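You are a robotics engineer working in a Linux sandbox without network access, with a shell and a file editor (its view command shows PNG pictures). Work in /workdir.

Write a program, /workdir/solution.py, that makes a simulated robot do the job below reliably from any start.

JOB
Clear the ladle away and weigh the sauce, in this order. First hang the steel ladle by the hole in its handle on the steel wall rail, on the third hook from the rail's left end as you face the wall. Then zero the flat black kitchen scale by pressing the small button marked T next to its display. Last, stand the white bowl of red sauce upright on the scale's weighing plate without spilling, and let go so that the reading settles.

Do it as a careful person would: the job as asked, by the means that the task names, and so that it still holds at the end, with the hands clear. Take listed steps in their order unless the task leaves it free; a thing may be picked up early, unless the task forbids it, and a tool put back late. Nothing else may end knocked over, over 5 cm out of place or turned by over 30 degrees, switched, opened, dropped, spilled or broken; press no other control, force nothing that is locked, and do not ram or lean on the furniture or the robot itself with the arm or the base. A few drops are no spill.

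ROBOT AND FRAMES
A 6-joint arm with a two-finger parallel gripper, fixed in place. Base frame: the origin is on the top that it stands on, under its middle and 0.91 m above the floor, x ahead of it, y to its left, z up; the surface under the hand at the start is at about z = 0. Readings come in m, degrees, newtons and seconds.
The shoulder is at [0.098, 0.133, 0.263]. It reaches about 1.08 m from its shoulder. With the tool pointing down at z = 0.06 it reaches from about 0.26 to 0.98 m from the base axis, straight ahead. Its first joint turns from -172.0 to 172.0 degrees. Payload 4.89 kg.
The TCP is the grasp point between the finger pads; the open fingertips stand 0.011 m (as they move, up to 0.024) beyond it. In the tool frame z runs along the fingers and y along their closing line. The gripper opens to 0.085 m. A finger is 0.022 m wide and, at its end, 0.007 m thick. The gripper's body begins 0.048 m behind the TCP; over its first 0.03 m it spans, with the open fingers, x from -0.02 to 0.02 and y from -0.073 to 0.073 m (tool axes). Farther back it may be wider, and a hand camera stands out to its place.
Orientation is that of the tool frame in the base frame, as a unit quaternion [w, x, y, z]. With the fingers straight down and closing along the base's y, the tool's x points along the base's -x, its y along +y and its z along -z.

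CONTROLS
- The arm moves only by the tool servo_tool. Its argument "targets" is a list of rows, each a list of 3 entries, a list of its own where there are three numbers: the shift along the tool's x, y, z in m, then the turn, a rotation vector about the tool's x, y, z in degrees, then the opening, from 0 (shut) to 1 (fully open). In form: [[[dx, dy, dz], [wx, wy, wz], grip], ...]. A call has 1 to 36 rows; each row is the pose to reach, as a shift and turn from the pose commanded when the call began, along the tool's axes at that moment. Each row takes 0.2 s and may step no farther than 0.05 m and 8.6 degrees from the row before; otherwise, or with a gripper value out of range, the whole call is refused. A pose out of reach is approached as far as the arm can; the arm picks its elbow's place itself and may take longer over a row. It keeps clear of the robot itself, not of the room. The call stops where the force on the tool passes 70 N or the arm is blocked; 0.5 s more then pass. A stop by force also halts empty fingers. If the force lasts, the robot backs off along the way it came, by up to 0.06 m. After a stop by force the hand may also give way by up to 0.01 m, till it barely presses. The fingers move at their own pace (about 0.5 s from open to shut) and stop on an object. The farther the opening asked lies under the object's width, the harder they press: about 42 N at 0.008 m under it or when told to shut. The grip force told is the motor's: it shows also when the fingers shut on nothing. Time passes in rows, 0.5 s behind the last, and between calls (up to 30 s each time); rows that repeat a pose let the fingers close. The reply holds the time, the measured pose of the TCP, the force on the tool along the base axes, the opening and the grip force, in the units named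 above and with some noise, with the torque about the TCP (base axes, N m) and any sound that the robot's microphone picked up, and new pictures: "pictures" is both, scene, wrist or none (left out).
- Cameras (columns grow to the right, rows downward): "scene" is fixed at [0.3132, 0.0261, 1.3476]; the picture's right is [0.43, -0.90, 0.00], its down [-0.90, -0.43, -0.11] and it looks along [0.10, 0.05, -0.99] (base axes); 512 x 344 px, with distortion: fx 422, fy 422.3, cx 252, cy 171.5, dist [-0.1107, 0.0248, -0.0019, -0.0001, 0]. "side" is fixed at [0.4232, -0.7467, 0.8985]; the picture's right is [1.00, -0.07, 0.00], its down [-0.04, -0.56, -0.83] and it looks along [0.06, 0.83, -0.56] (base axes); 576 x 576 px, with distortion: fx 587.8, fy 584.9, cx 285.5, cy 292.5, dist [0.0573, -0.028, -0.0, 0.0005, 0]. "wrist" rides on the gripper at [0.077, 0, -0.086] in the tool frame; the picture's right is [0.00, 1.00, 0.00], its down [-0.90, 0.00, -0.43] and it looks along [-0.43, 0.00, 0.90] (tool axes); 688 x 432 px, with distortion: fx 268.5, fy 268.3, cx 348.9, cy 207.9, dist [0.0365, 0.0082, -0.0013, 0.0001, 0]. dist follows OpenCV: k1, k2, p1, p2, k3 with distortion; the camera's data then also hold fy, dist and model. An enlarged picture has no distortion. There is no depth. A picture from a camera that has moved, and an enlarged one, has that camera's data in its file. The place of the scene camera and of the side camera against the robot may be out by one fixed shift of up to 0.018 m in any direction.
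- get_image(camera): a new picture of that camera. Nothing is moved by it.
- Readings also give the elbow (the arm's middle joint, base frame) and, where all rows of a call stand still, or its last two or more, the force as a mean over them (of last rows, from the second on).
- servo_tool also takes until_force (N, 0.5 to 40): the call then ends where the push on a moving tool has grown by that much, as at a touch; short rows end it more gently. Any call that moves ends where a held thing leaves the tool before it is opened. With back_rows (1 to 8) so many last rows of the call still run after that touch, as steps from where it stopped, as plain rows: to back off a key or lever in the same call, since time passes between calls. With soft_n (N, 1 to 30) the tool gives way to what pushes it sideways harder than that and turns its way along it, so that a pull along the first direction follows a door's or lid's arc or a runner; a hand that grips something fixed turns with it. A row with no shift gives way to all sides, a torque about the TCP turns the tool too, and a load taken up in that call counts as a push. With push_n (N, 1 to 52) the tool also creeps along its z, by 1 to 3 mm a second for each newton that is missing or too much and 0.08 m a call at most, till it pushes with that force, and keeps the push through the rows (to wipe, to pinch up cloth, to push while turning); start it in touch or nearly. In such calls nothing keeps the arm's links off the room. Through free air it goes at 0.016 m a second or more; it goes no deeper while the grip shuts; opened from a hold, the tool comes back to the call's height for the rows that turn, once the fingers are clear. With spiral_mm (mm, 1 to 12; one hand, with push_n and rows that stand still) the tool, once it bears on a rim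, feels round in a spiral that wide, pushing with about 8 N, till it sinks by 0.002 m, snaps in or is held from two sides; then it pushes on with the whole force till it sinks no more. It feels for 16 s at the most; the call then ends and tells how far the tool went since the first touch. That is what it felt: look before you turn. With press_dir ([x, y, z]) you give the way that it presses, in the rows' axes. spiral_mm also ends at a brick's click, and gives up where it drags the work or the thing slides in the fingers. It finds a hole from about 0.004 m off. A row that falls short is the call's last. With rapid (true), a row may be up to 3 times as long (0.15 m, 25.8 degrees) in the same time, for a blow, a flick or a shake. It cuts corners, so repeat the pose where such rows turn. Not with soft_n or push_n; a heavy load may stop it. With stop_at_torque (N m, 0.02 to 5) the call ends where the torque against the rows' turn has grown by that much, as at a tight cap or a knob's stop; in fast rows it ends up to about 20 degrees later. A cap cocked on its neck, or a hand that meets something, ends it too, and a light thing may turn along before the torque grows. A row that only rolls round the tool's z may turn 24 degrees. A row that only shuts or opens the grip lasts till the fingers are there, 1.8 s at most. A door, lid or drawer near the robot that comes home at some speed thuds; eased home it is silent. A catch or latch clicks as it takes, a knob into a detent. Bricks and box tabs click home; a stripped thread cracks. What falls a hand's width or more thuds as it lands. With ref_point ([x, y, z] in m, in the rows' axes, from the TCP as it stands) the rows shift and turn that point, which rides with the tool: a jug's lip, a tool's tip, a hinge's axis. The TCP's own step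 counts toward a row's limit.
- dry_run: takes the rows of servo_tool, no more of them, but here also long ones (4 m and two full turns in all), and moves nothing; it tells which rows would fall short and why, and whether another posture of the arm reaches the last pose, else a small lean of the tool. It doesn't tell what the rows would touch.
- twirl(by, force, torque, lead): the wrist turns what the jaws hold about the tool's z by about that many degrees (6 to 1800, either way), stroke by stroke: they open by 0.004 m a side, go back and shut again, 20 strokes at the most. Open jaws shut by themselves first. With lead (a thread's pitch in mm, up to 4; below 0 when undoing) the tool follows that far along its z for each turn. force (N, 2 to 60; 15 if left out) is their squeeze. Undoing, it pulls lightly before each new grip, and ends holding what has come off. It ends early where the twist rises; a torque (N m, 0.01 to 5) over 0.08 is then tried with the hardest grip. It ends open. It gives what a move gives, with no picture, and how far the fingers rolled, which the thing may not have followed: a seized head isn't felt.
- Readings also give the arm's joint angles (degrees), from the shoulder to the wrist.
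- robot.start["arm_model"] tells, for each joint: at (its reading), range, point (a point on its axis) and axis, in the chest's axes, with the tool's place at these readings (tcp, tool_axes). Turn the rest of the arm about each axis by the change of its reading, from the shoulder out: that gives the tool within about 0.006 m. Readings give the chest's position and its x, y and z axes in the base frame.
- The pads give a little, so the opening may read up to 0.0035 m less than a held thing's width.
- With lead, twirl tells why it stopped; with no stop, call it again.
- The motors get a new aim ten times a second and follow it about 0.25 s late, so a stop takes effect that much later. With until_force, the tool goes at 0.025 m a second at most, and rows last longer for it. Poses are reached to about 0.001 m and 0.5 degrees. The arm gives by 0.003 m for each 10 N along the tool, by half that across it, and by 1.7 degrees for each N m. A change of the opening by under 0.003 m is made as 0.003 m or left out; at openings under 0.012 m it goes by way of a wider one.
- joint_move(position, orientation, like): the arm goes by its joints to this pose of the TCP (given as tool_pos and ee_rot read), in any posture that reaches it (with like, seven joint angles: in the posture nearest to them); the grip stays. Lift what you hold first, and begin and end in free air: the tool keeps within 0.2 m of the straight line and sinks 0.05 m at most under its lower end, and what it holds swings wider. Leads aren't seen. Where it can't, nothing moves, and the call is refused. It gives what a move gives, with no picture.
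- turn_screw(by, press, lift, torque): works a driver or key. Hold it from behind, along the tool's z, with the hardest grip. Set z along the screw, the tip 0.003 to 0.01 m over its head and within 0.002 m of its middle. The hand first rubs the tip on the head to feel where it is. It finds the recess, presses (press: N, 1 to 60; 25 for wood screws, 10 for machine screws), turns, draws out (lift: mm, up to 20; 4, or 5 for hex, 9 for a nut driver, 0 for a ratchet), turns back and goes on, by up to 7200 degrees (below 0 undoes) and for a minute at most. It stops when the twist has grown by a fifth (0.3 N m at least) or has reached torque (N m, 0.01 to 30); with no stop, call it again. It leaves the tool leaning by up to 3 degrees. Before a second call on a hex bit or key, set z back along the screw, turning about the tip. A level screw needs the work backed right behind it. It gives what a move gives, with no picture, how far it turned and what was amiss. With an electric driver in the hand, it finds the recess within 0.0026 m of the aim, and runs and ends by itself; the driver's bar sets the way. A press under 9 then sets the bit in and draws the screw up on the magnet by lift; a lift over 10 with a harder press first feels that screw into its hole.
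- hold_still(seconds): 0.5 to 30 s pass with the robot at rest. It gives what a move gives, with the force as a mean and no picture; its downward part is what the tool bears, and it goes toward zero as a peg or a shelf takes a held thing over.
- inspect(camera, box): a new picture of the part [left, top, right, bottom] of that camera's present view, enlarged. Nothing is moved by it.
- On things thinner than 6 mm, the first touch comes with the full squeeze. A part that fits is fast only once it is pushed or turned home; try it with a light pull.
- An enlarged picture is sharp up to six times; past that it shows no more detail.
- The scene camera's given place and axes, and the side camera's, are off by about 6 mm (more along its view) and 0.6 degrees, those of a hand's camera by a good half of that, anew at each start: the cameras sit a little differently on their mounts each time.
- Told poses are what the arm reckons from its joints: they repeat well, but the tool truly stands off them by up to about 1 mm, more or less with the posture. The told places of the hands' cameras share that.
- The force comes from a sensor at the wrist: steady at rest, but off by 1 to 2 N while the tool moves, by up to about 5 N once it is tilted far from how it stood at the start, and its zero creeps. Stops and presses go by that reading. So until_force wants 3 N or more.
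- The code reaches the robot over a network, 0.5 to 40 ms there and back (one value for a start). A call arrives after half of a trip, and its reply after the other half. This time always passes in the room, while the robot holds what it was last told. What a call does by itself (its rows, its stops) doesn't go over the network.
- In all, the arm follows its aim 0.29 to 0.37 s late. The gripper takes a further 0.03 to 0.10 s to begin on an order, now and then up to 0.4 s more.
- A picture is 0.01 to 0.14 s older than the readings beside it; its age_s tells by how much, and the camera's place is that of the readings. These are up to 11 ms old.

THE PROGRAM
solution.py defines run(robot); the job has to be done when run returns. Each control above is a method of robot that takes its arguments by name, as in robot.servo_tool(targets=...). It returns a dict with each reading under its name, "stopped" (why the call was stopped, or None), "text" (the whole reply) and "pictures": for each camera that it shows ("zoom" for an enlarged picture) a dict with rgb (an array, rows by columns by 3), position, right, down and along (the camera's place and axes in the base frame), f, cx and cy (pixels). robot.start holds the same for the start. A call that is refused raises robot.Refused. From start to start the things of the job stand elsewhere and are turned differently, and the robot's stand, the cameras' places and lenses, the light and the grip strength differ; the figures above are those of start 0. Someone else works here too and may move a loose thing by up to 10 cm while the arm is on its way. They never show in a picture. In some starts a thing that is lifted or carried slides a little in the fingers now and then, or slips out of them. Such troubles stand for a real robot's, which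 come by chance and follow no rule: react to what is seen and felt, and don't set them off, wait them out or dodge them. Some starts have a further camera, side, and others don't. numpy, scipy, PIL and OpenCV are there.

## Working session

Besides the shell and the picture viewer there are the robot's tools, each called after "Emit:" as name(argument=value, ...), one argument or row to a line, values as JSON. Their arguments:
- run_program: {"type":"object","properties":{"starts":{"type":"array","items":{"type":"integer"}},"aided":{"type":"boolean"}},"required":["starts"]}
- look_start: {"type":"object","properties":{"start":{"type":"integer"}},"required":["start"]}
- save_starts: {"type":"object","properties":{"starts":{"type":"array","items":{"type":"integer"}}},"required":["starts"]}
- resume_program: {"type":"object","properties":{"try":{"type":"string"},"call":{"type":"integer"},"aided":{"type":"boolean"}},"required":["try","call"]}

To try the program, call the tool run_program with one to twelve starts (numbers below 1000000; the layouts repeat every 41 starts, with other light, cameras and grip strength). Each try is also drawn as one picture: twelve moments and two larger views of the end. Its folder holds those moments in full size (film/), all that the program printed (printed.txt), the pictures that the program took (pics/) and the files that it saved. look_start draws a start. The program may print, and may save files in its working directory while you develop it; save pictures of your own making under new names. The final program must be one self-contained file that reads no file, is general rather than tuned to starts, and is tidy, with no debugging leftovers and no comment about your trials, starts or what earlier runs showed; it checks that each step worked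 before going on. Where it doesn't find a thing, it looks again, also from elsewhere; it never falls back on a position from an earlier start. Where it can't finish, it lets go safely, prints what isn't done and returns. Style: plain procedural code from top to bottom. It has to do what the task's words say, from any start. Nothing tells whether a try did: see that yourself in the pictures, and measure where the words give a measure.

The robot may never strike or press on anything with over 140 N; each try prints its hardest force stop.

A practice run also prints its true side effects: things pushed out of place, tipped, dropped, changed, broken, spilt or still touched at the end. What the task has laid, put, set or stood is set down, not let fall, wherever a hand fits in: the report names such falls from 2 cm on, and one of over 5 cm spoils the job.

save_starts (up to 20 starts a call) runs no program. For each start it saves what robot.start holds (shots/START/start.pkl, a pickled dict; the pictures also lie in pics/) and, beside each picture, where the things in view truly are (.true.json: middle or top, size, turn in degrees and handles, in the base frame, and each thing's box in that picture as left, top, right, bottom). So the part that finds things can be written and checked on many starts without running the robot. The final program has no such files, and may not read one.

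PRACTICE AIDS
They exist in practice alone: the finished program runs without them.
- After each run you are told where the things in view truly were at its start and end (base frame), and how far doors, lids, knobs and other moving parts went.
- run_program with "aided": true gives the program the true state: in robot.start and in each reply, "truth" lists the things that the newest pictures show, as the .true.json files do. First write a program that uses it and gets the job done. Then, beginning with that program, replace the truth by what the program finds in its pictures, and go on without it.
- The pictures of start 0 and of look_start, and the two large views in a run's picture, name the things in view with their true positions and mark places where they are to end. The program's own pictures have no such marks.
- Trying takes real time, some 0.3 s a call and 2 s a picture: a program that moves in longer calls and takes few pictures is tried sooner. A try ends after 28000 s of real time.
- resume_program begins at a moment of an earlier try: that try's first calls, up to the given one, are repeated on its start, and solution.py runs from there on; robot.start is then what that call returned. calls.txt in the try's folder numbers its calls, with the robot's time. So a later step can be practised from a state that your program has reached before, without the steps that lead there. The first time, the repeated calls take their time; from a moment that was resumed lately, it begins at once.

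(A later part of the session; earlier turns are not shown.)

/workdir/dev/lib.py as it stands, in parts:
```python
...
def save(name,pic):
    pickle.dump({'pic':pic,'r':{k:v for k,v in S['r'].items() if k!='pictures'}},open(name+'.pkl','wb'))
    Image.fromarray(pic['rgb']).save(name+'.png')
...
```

View /workdir/dev/a.png

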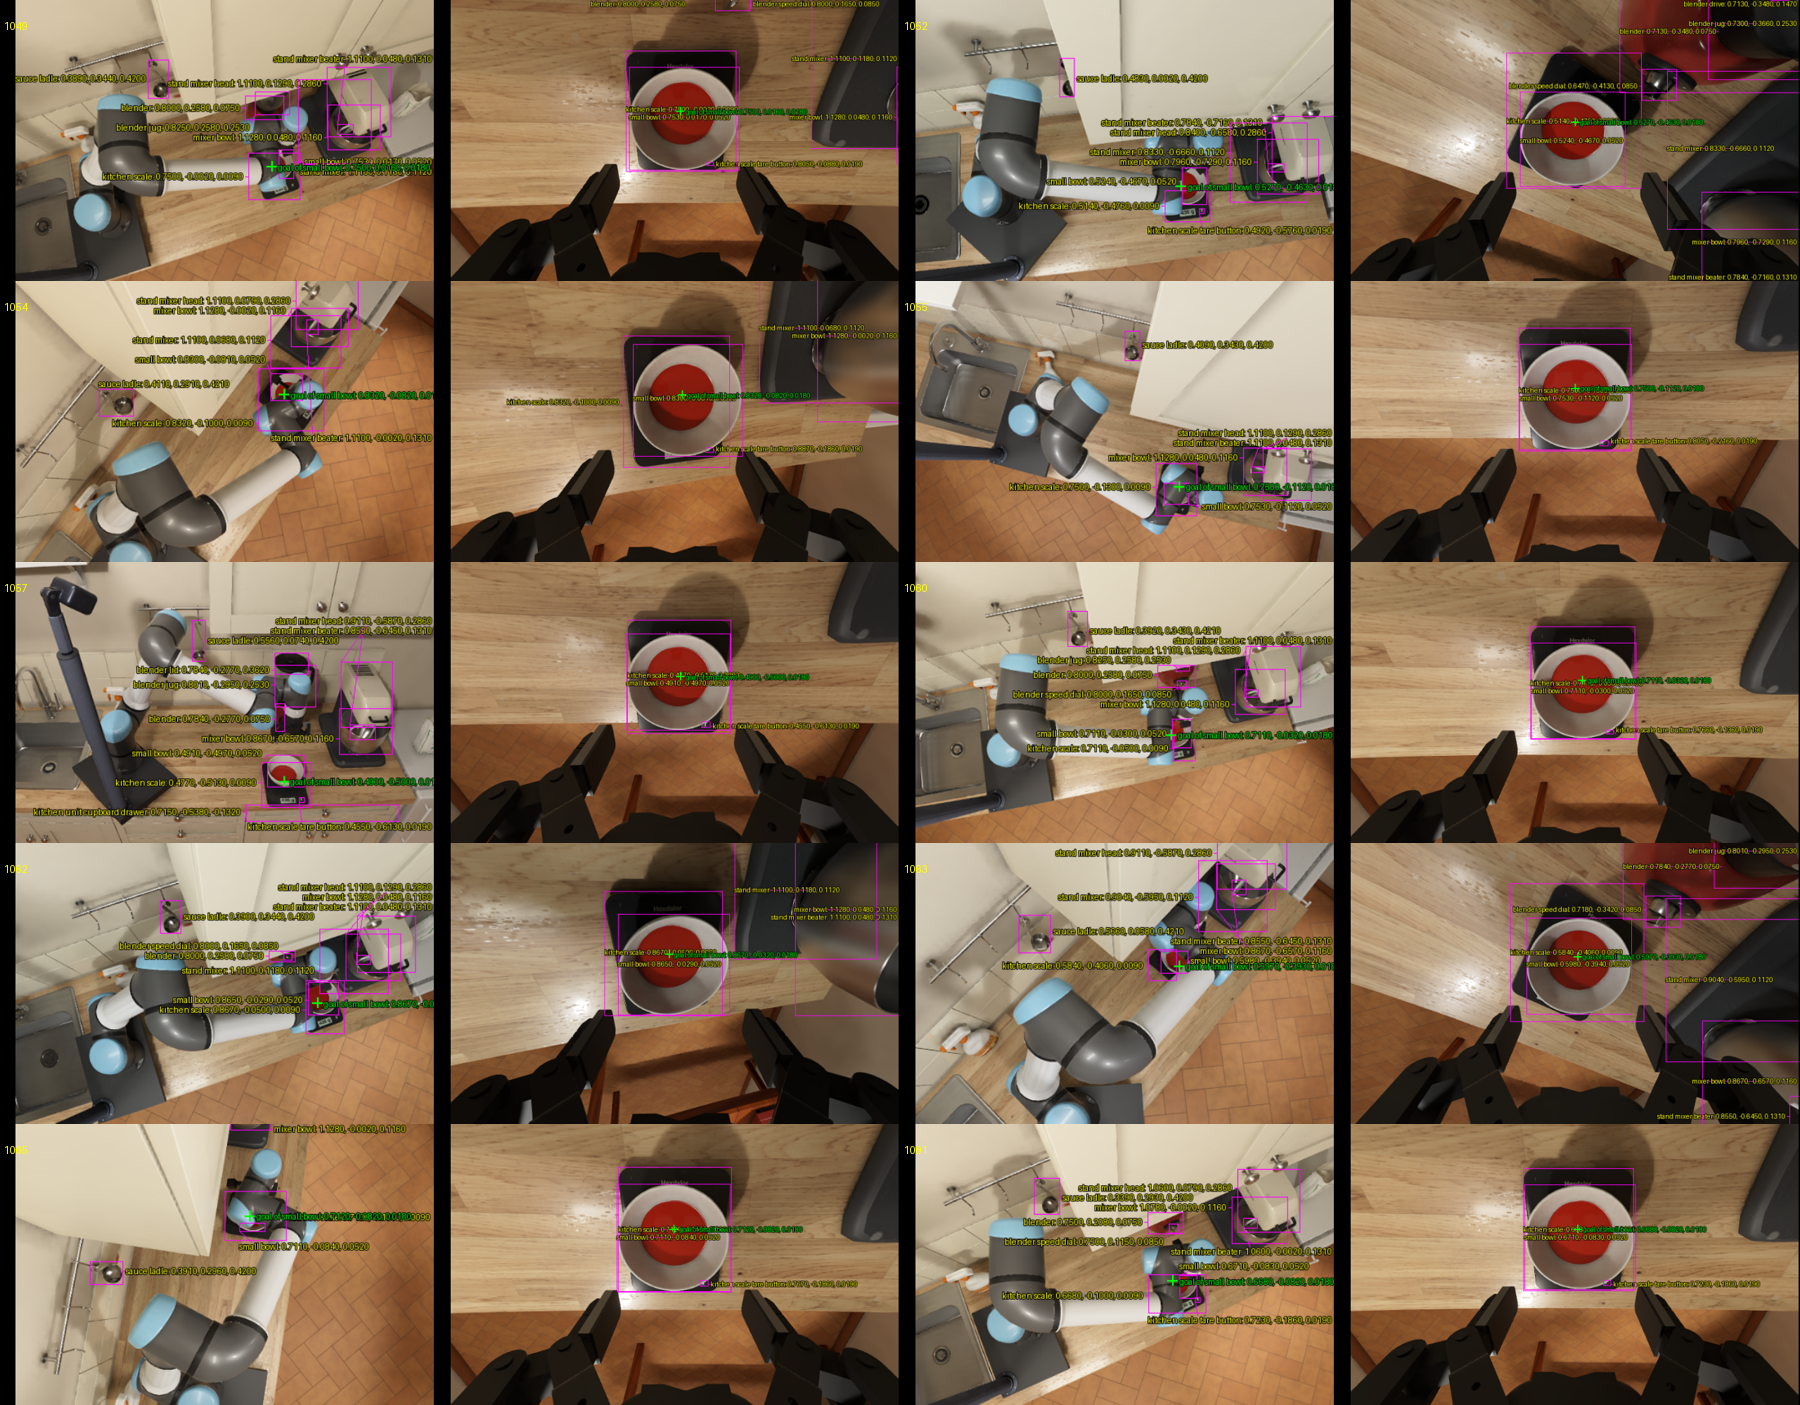

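View /workdir/dev/m1055.png

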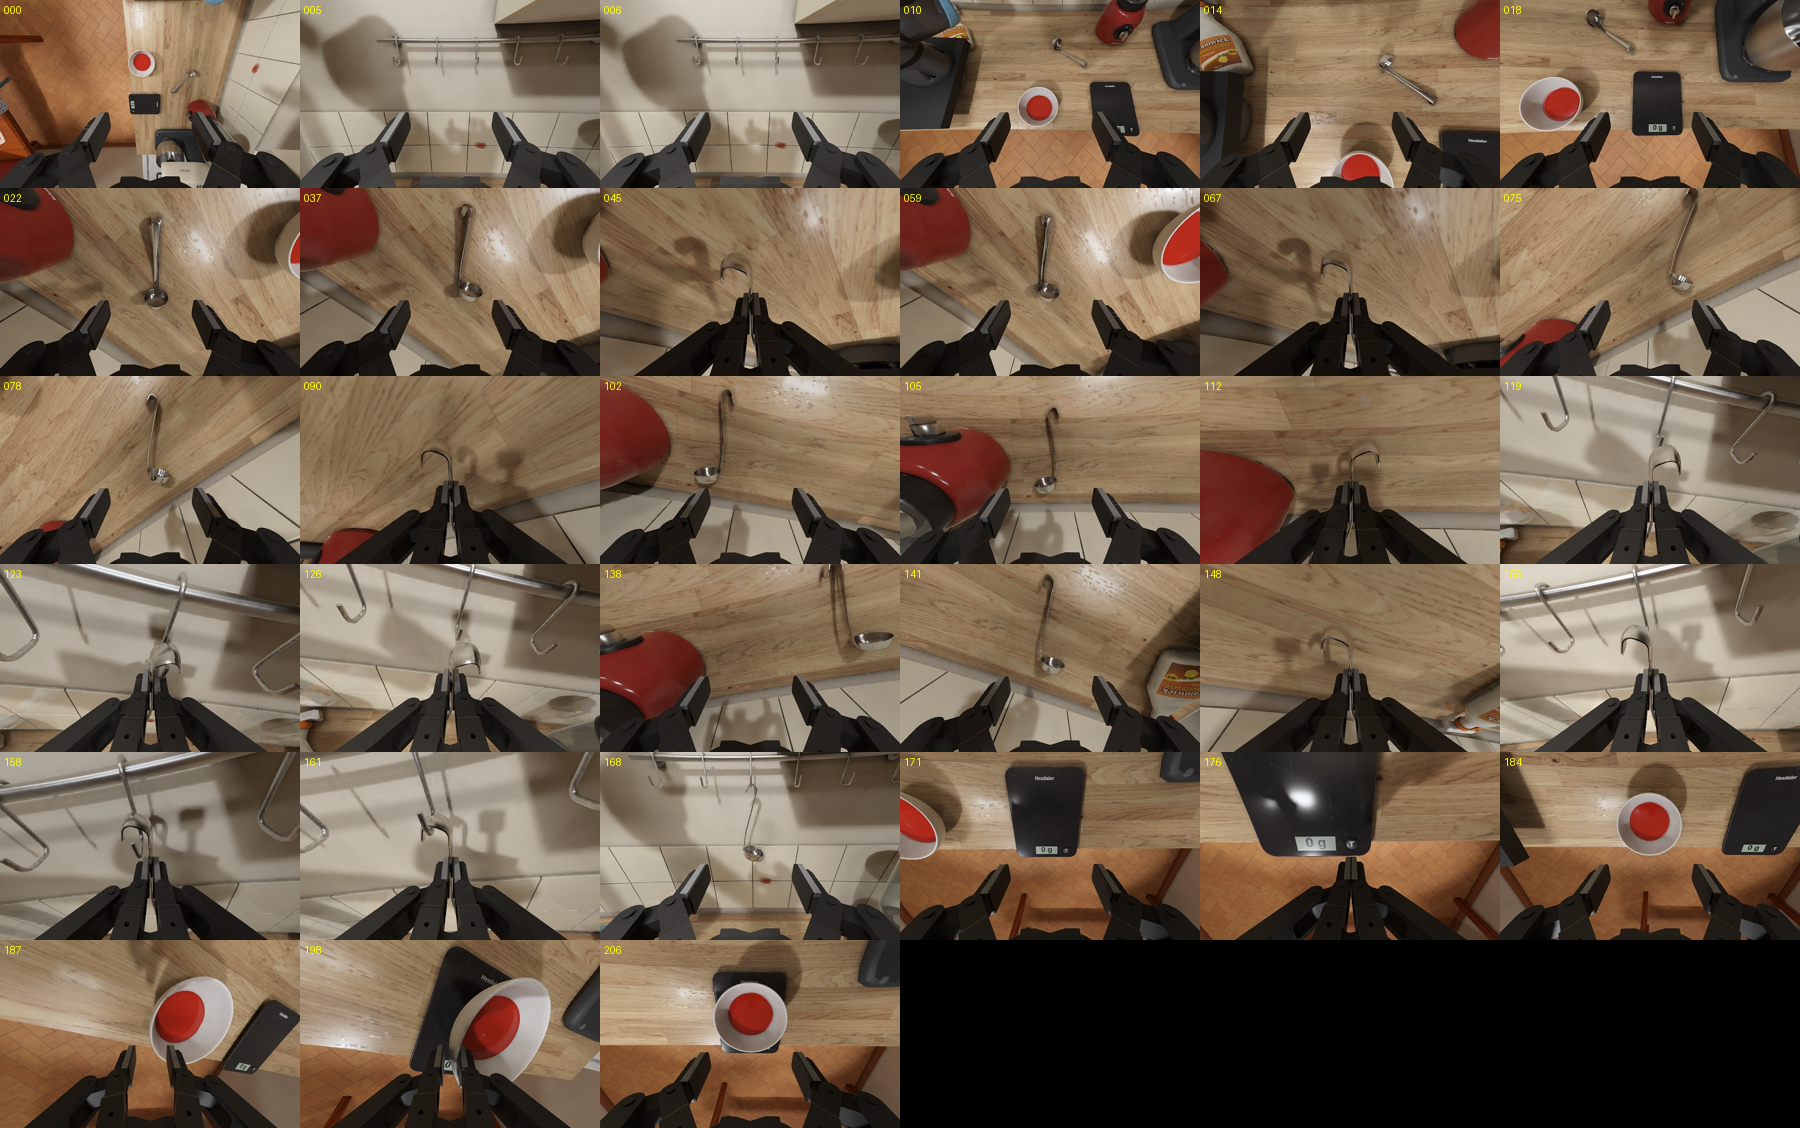

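View /workdir/dev/m1057.png

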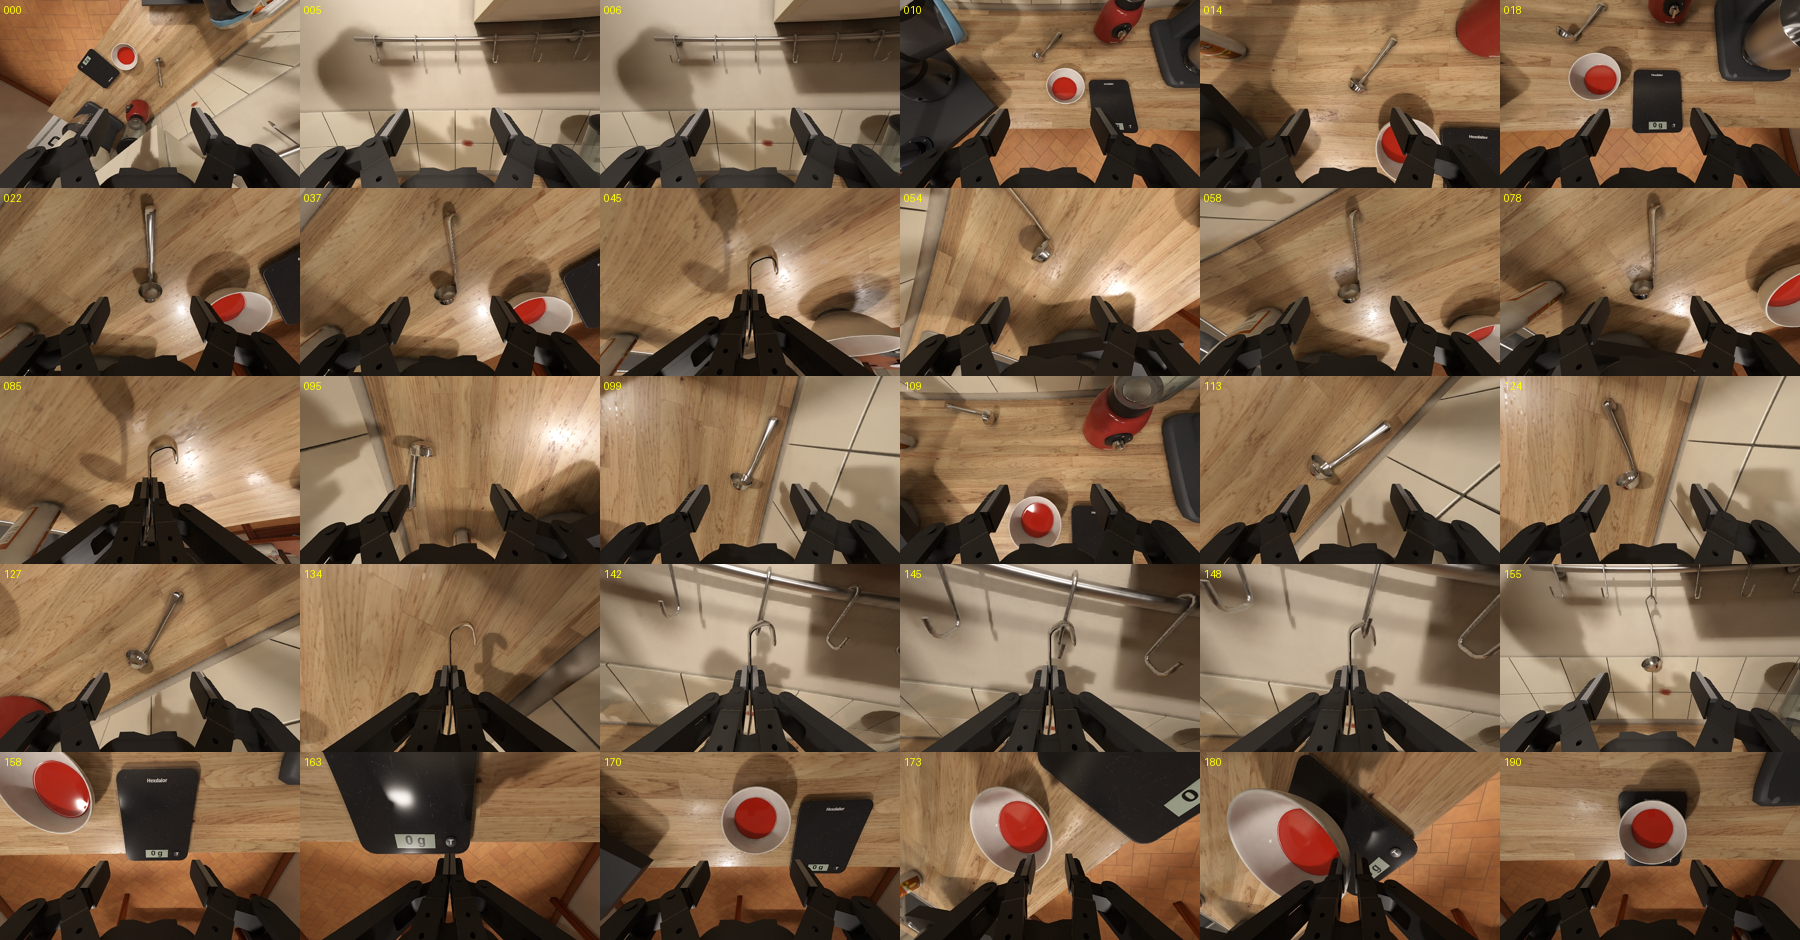

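```bash
cd /workdir; for s in 1049 1052 1054 1055 1057 1060 1062 1063 1065 1091; do echo -n "$s "; awk '{c=$4; printf "%s", (c=="servo_tool"?".":c=="get_image"?"P":c=="hold_still"?"h":c=="joint_move"?"J":"?")}' runs/046_start$s/calls.txt; echo; done; grep -n "^def " solution.py | tail -40; sed -n '/^def hang_ladle/,/^def /p' solution.py
```

```text
1049 ....PP..P..P......h.....P.....P...hP.hP.hP....hP..P....P.......P..P....h..hPh......P
1052 .....PP..P...P......h..P..P...J.....P.....hP.hP.hP.hP.....J.hP..P....P.......P..P....h..hPh.......P
1054 ..PP..P..P.....h.....P.....P......hP.hP.hP....hP...P..P.......P..P.....hPh.......P
1055 ...PP..P..P..P..P.....h.....P.....P.h..h.....P.....P..h..P..P..J.....P..h..J..P..P.....P....hP.hP.hP..h...h..P..P.....P....hP.hP.hP....hP..P...P......P..P....h..hPh......P
1057 ...PP..P..P..P..P.....h.....P.....P...h..P..P.....h..h.....P.....P...h...P..P.......P..P........P..P.....P.....hP.hP.hP....hP..P...P.....P..P....hPh.......P
1060 ...PP..P..P.....h.....P.....h..P.....P...hP.hP.hP....hP..P...P......P..P..P....hPh......P
1062 ..PP..P..P.....h.....P.....P....hP.hP.hP....hP..P....P......P..P....hPh........P
1063 ..PP..P..P.....h.....P.....P....hP.hP.hP....hP..P...J..P......J.P..P....hPh......P
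1065 ....PP..P..P.......h.....P.....P.....hP.hP.hP....hP..P...P......P..P....hPh......P
1091 ....PP..P...P......h.....P.....P....J...hP.hP.hP.hP.hP......J.hP..P...J..P......J.P..P.....hPh......P
911:def note_bowl(view):
921:def note_scale(place, match):
930:def overview():
945:def survey():
955:def look_at(spot, side, distance=0.16):
979:def find_ladle(expected):
999:def on_its_side(roll):
1003:def lowest_fingertip(R, opening):
1008:def handle_grips(places, slants):
1024:def ladle_ways(points, turns, costs):
1030:def best_grip(place, *choices):
1038:def note_hold(p, R):
1044:def under_the_hand():
1051:def holding():
1059:def release(opening, back):
1065:def take_ladle(place, way):
1085:def rake_ladle(place):
1112:def free_spots(near):
1127:def lay_ladle_down(near, rolls):
1151:def see_curl(view, side):
1161:def hanging_way(side, wrists):
1171:def curl_from_hook():
1176:def draw_off_hook():
1187:def bring_to_hook(side):
1223:def ladle_hangs():
1238:def hang_ladle(expected):
1282:def find_scale():
1294:def pressing_way():
1306:def zero_scale():
1327:def find_bowl():
1339:def bowl_routes(shapes, side, count):
1355:def best_bowl_route():
1379:def scale_has_moved(view):
1387:def take_bowl(p, R):
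1403:def set_bowl_down():
1410:def carry_along(points, turns):
1421:def carry_bowl():
1438:def weigh_bowl():
1451:def let_go_safely():
1462:def run(robot):
def hang_ladle(expected):
    """Turn the ladle onto its side, since only a grip on the handle's faces can hang it, and hang it."""
    missed = False
    for _ in range(40):
        place = expected = find_ladle(expected)
        if place is None and ladle_hangs():
            return
        if place is None:
            raise Trouble('the ladle was not found')
        way = best_grip(place, (20, 12, 28, 5), 0, 0, 0)
        ready = on_its_side(place[3]) and way.room > 0.004
        if not ready:
            way = best_grip(place, (0, 15, -15, 30, -30, 45, -45), (0, 7, -7, 13, -13, 18, -18, 28, -28, 40, -40),
                            (0, 180), (0, -0.02, 0.04))
        if (way.room < 0.002 or missed) and place[1] > S.wall - 0.08 and rake_ladle(place):
            missed = False
            continue
        if way.room < -0.006:
            raise Trouble('there is no room to grip the ladle')
        missed = not take_ladle(place, way)
        if missed:
            expected = None
            continue
        side = 1 if place[3] > 0 else -1
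        if S.reply['width'] > 0.008:
            expected = lay_ladle_down(place, (30, -30) if abs(place[3]) < 90 else (140, -140))
            continue
        if ready and straight(pose()[0] + 0.05 * Z, step=0.01) and see_curl(picture(), side) is not None:
            if straight(pose()[0] + 0.05 * Z, step=0.015) and bring_to_hook(side):
                release(0.034, 0.07)
                if ladle_hangs():
                    return
        expected = lay_ladle_down(place, (80 * side,)) if holding() else under_the_hand()
    raise Trouble('the ladle could not be hung')


# ---------------------------------------------------------------- the scale and the bowl

BOWL_OPENING = 0.034
# How high the bowl's foot is carried over the counter, and near the scale.
LOW_CARRY, HIGH_CARRY = 0.02, 0.042
RIM_GRIP = np.array([RIM_RADIUS - 0.003, 0, RIM_HEIGHT - 0.002])


def find_scale():
```

View /workdir/dev/m1052.png

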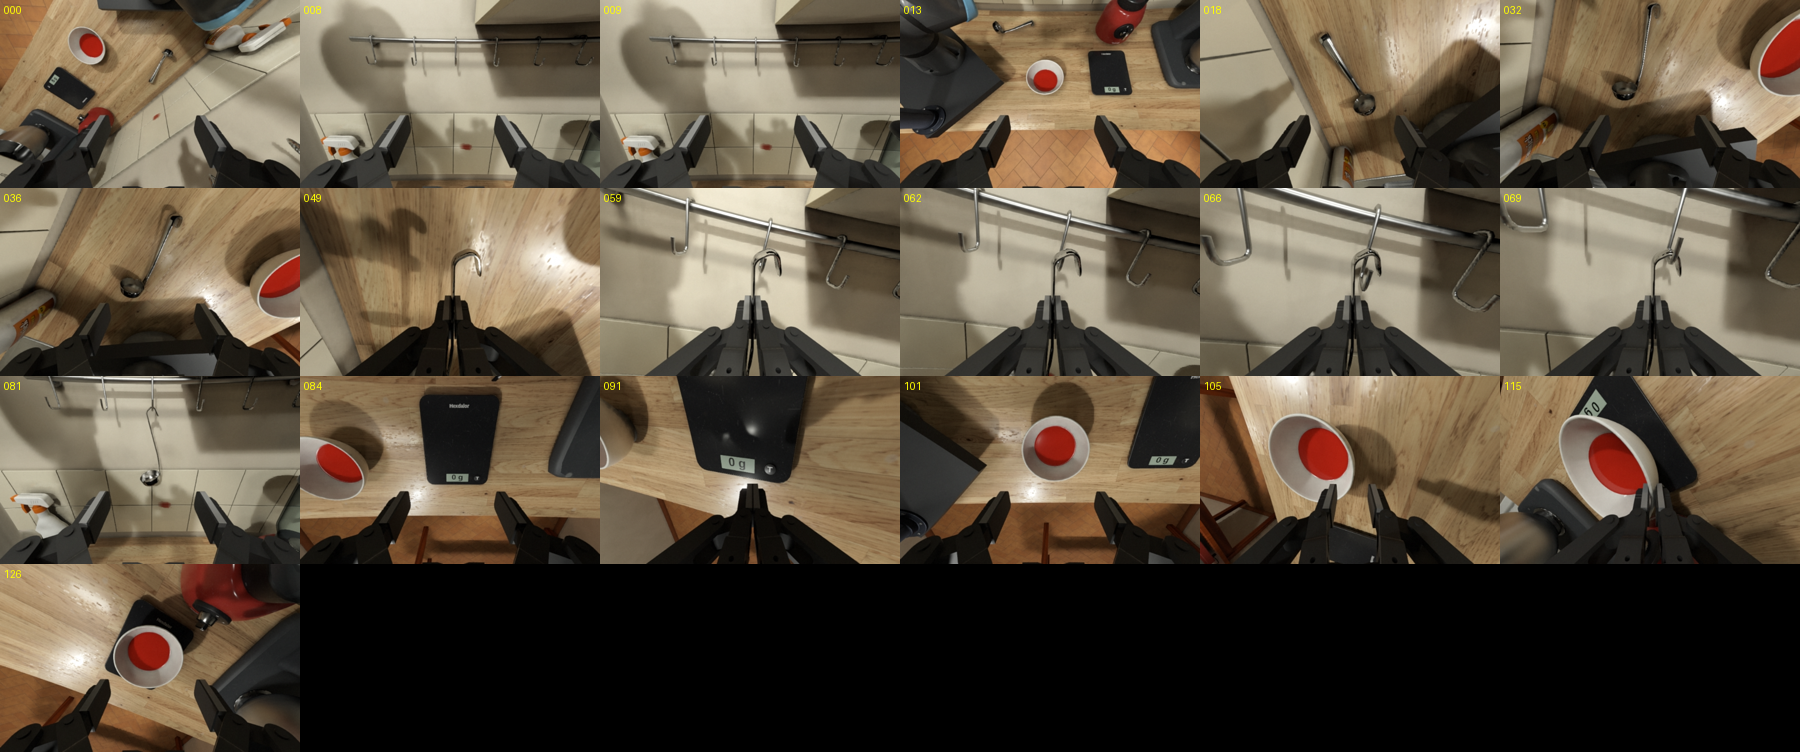

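View /workdir/dev/m1091.png

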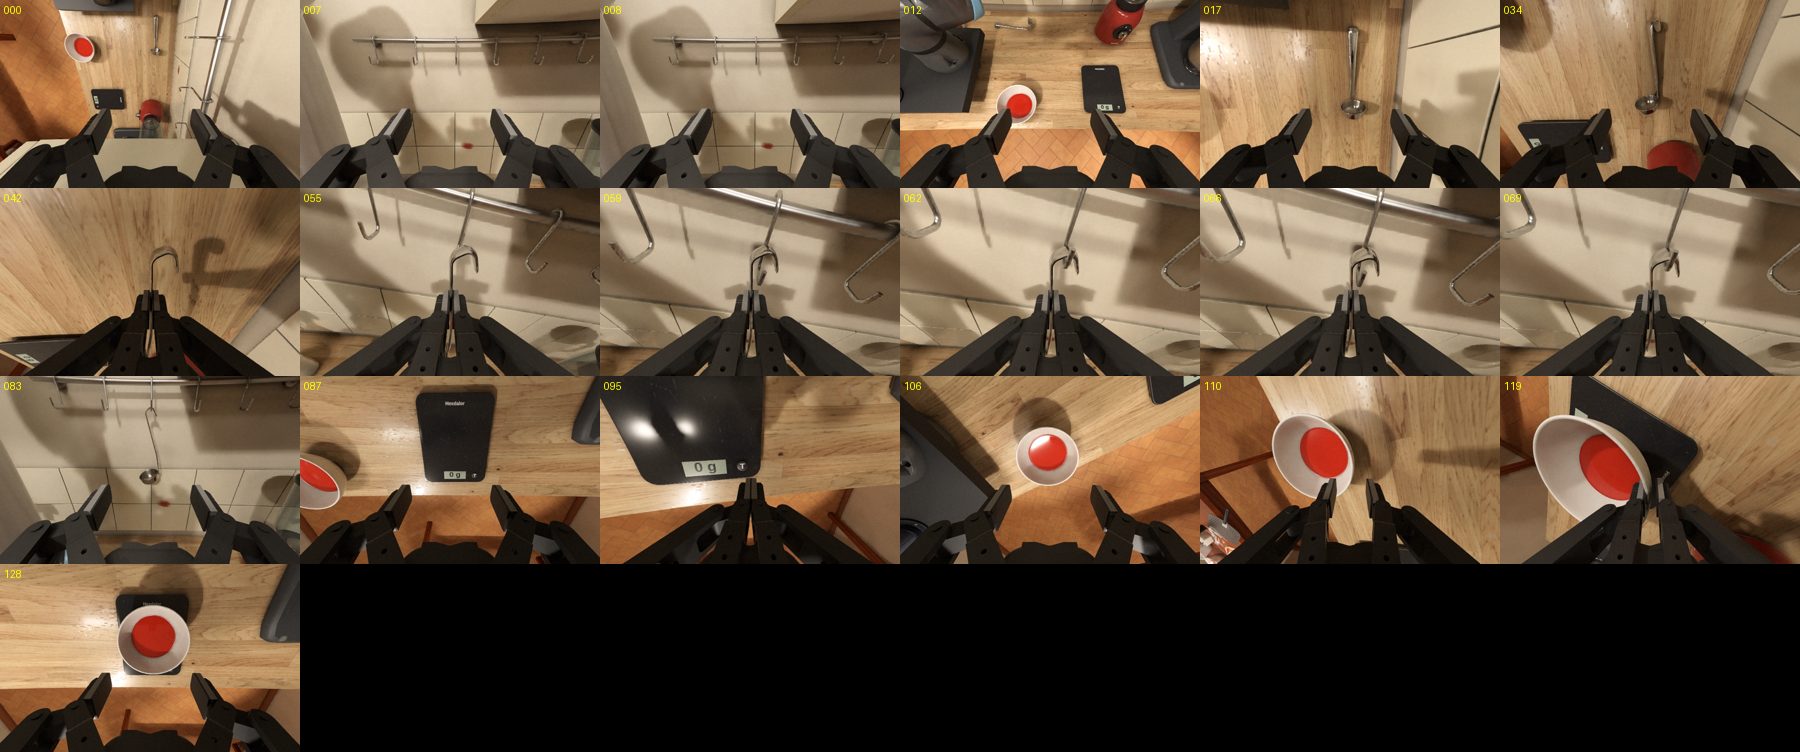

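```bash
cd /workdir; sed -n '/^def holding/,/^def rake_ladle/p' solution.py; sed -n '/^def lay_ladle_down/,/^def see_curl/p' solution.py; python3 - <<'E'
import glob
from PIL import Image, ImageDraw
fs=sorted(glob.glob('runs/046_start1060/pics/*_wrist.png'))[3:12]
W,H=450,282;n=3
im=Image.new('RGB',(W*n,H*3))
for i,f in enumerate(fs):
    p=Image.open(f).convert('RGB').resize((W,H)); ImageDraw.Draw(p).text((4,4),f.split('/')[-1][:3],fill=(255,255,0)); im.paste(p,((i%n)*W,(i//n)*H))
im.save('dev/m1060.png')
E
python3 -m py_compile solution.py && echo ok; grep -nE "truth|open\(|pickle|dlog" solution.py
```

```text
def holding():
    """Whether there is still something between the fingers."""
    rest()
    if S.reply['width'] < 0.0015:
        S.load = []
    return bool(S.load)


def release(opening, back):
    set_grip(opening)
    S.load = []
    back_off(back)


def take_ladle(place, way):
    """Grip the handle in this way. True if the fingers have it, by its edges or by its faces."""
    p, R = way.p, way.R
    set_grip(LADLE_OPENING)
    if not travel(p - 0.06 * R[:, 2], R, way.wrist):
        return False
    straight(p, R, 0.01, feel=4)
    if np.linalg.norm(pose()[0] - p) < 0.004:
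        width = set_grip(0)
        faces = 0.0015 < width < 0.008
        if faces or 0.011 < width < 0.021:
            askew = place[3] - way.lean
            roll = way.lean + (np.copysign(90, askew) if faces else 180 * round(askew / 180))
            origin, axes = lying(np.append(place[:3], roll))
            note_hold((origin[0] - p) @ R, R.T @ axes[0])
            return True
    release(LADLE_OPENING, 0.07)
    return False


def rake_ladle(place):
def lay_ladle_down(near, rolls):
    """Lay the held ladle on a free spot with one of these rolls. Gives the place where it should come to lie."""
    places = np.array([np.append(spot, roll) for spot in free_spots(near)[:60] for roll in rolls]).reshape(-1, 4)
    origins, axes = lying(places)
    turns = axes @ S.hold[1].T
    points = origins - turns @ S.hold[0] - 0.002 * Z
    points[:, 2] = np.maximum(points[:, 2], lowest_fingertip(turns, LADLE_OPENING) + 0.001)
    for way in ladle_ways(points, turns, 0.0001 * np.arange(len(points))):
        p, R = pose()
        if way.room < 0.003:
            continue
        if np.linalg.norm(p - way.p) < 0.04 and np.trace(R.T @ way.R) > 2.2 and way.wrist * joints()[4] > 0:
            arrived = straight(way.p + 0.005 * Z, way.R, 0.01)
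        else:
            arrived = straight(p + max(0.08 - p[2], 0) * Z, step=0.015) and travel(way.p + 0.05 * Z, way.R, way.wrist)
        if not holding():
            return under_the_hand()
        if arrived:
            straight(way.p, way.R, 0.01, feel=4)
            release(LADLE_OPENING, 0.07)
            return np.append(places[way.row, :3], np.copysign(55, places[way.row, 3]))
    raise Trouble('there is no room to lay the ladle down')


def see_curl(view, side):
ok
```

View /workdir/dev/m1060.png

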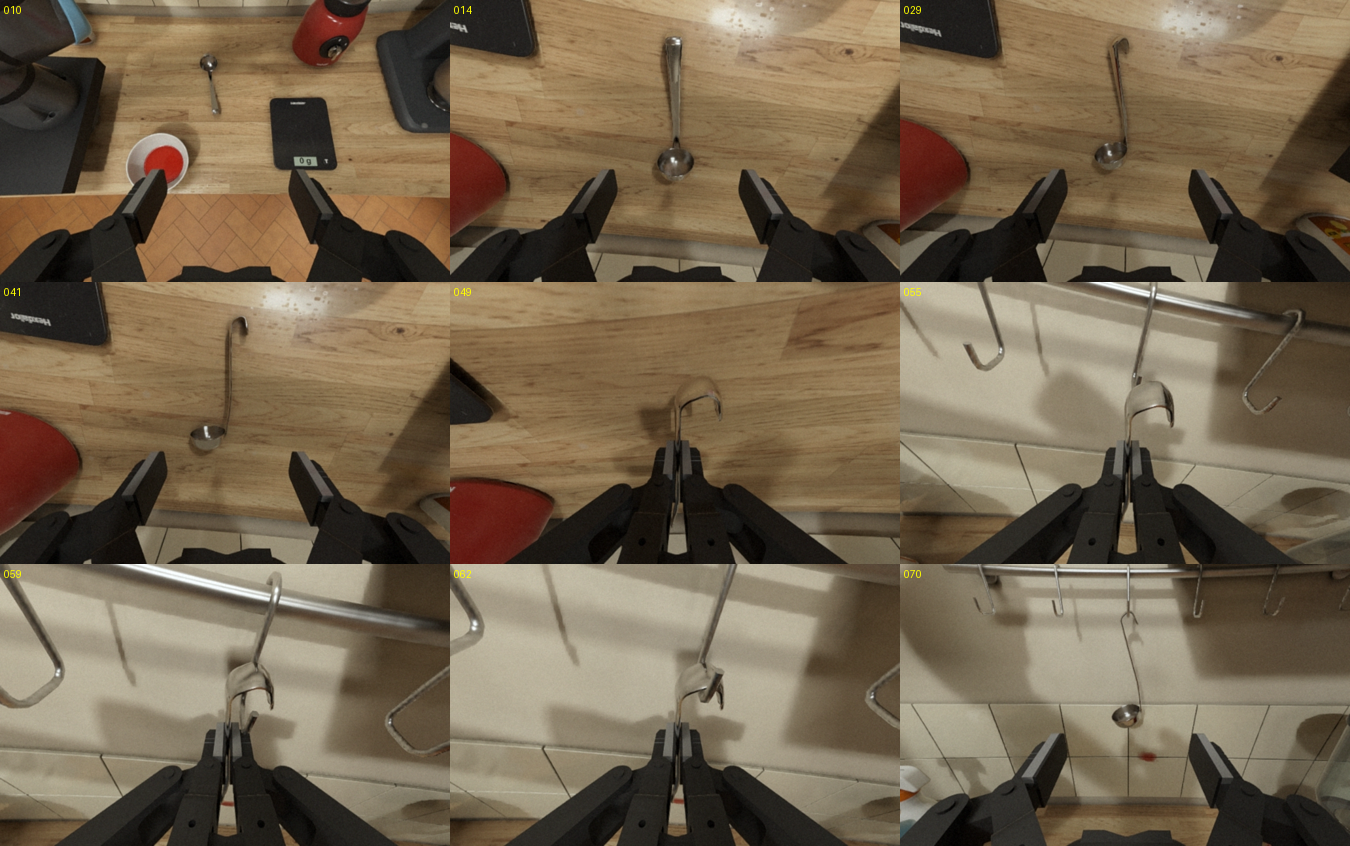

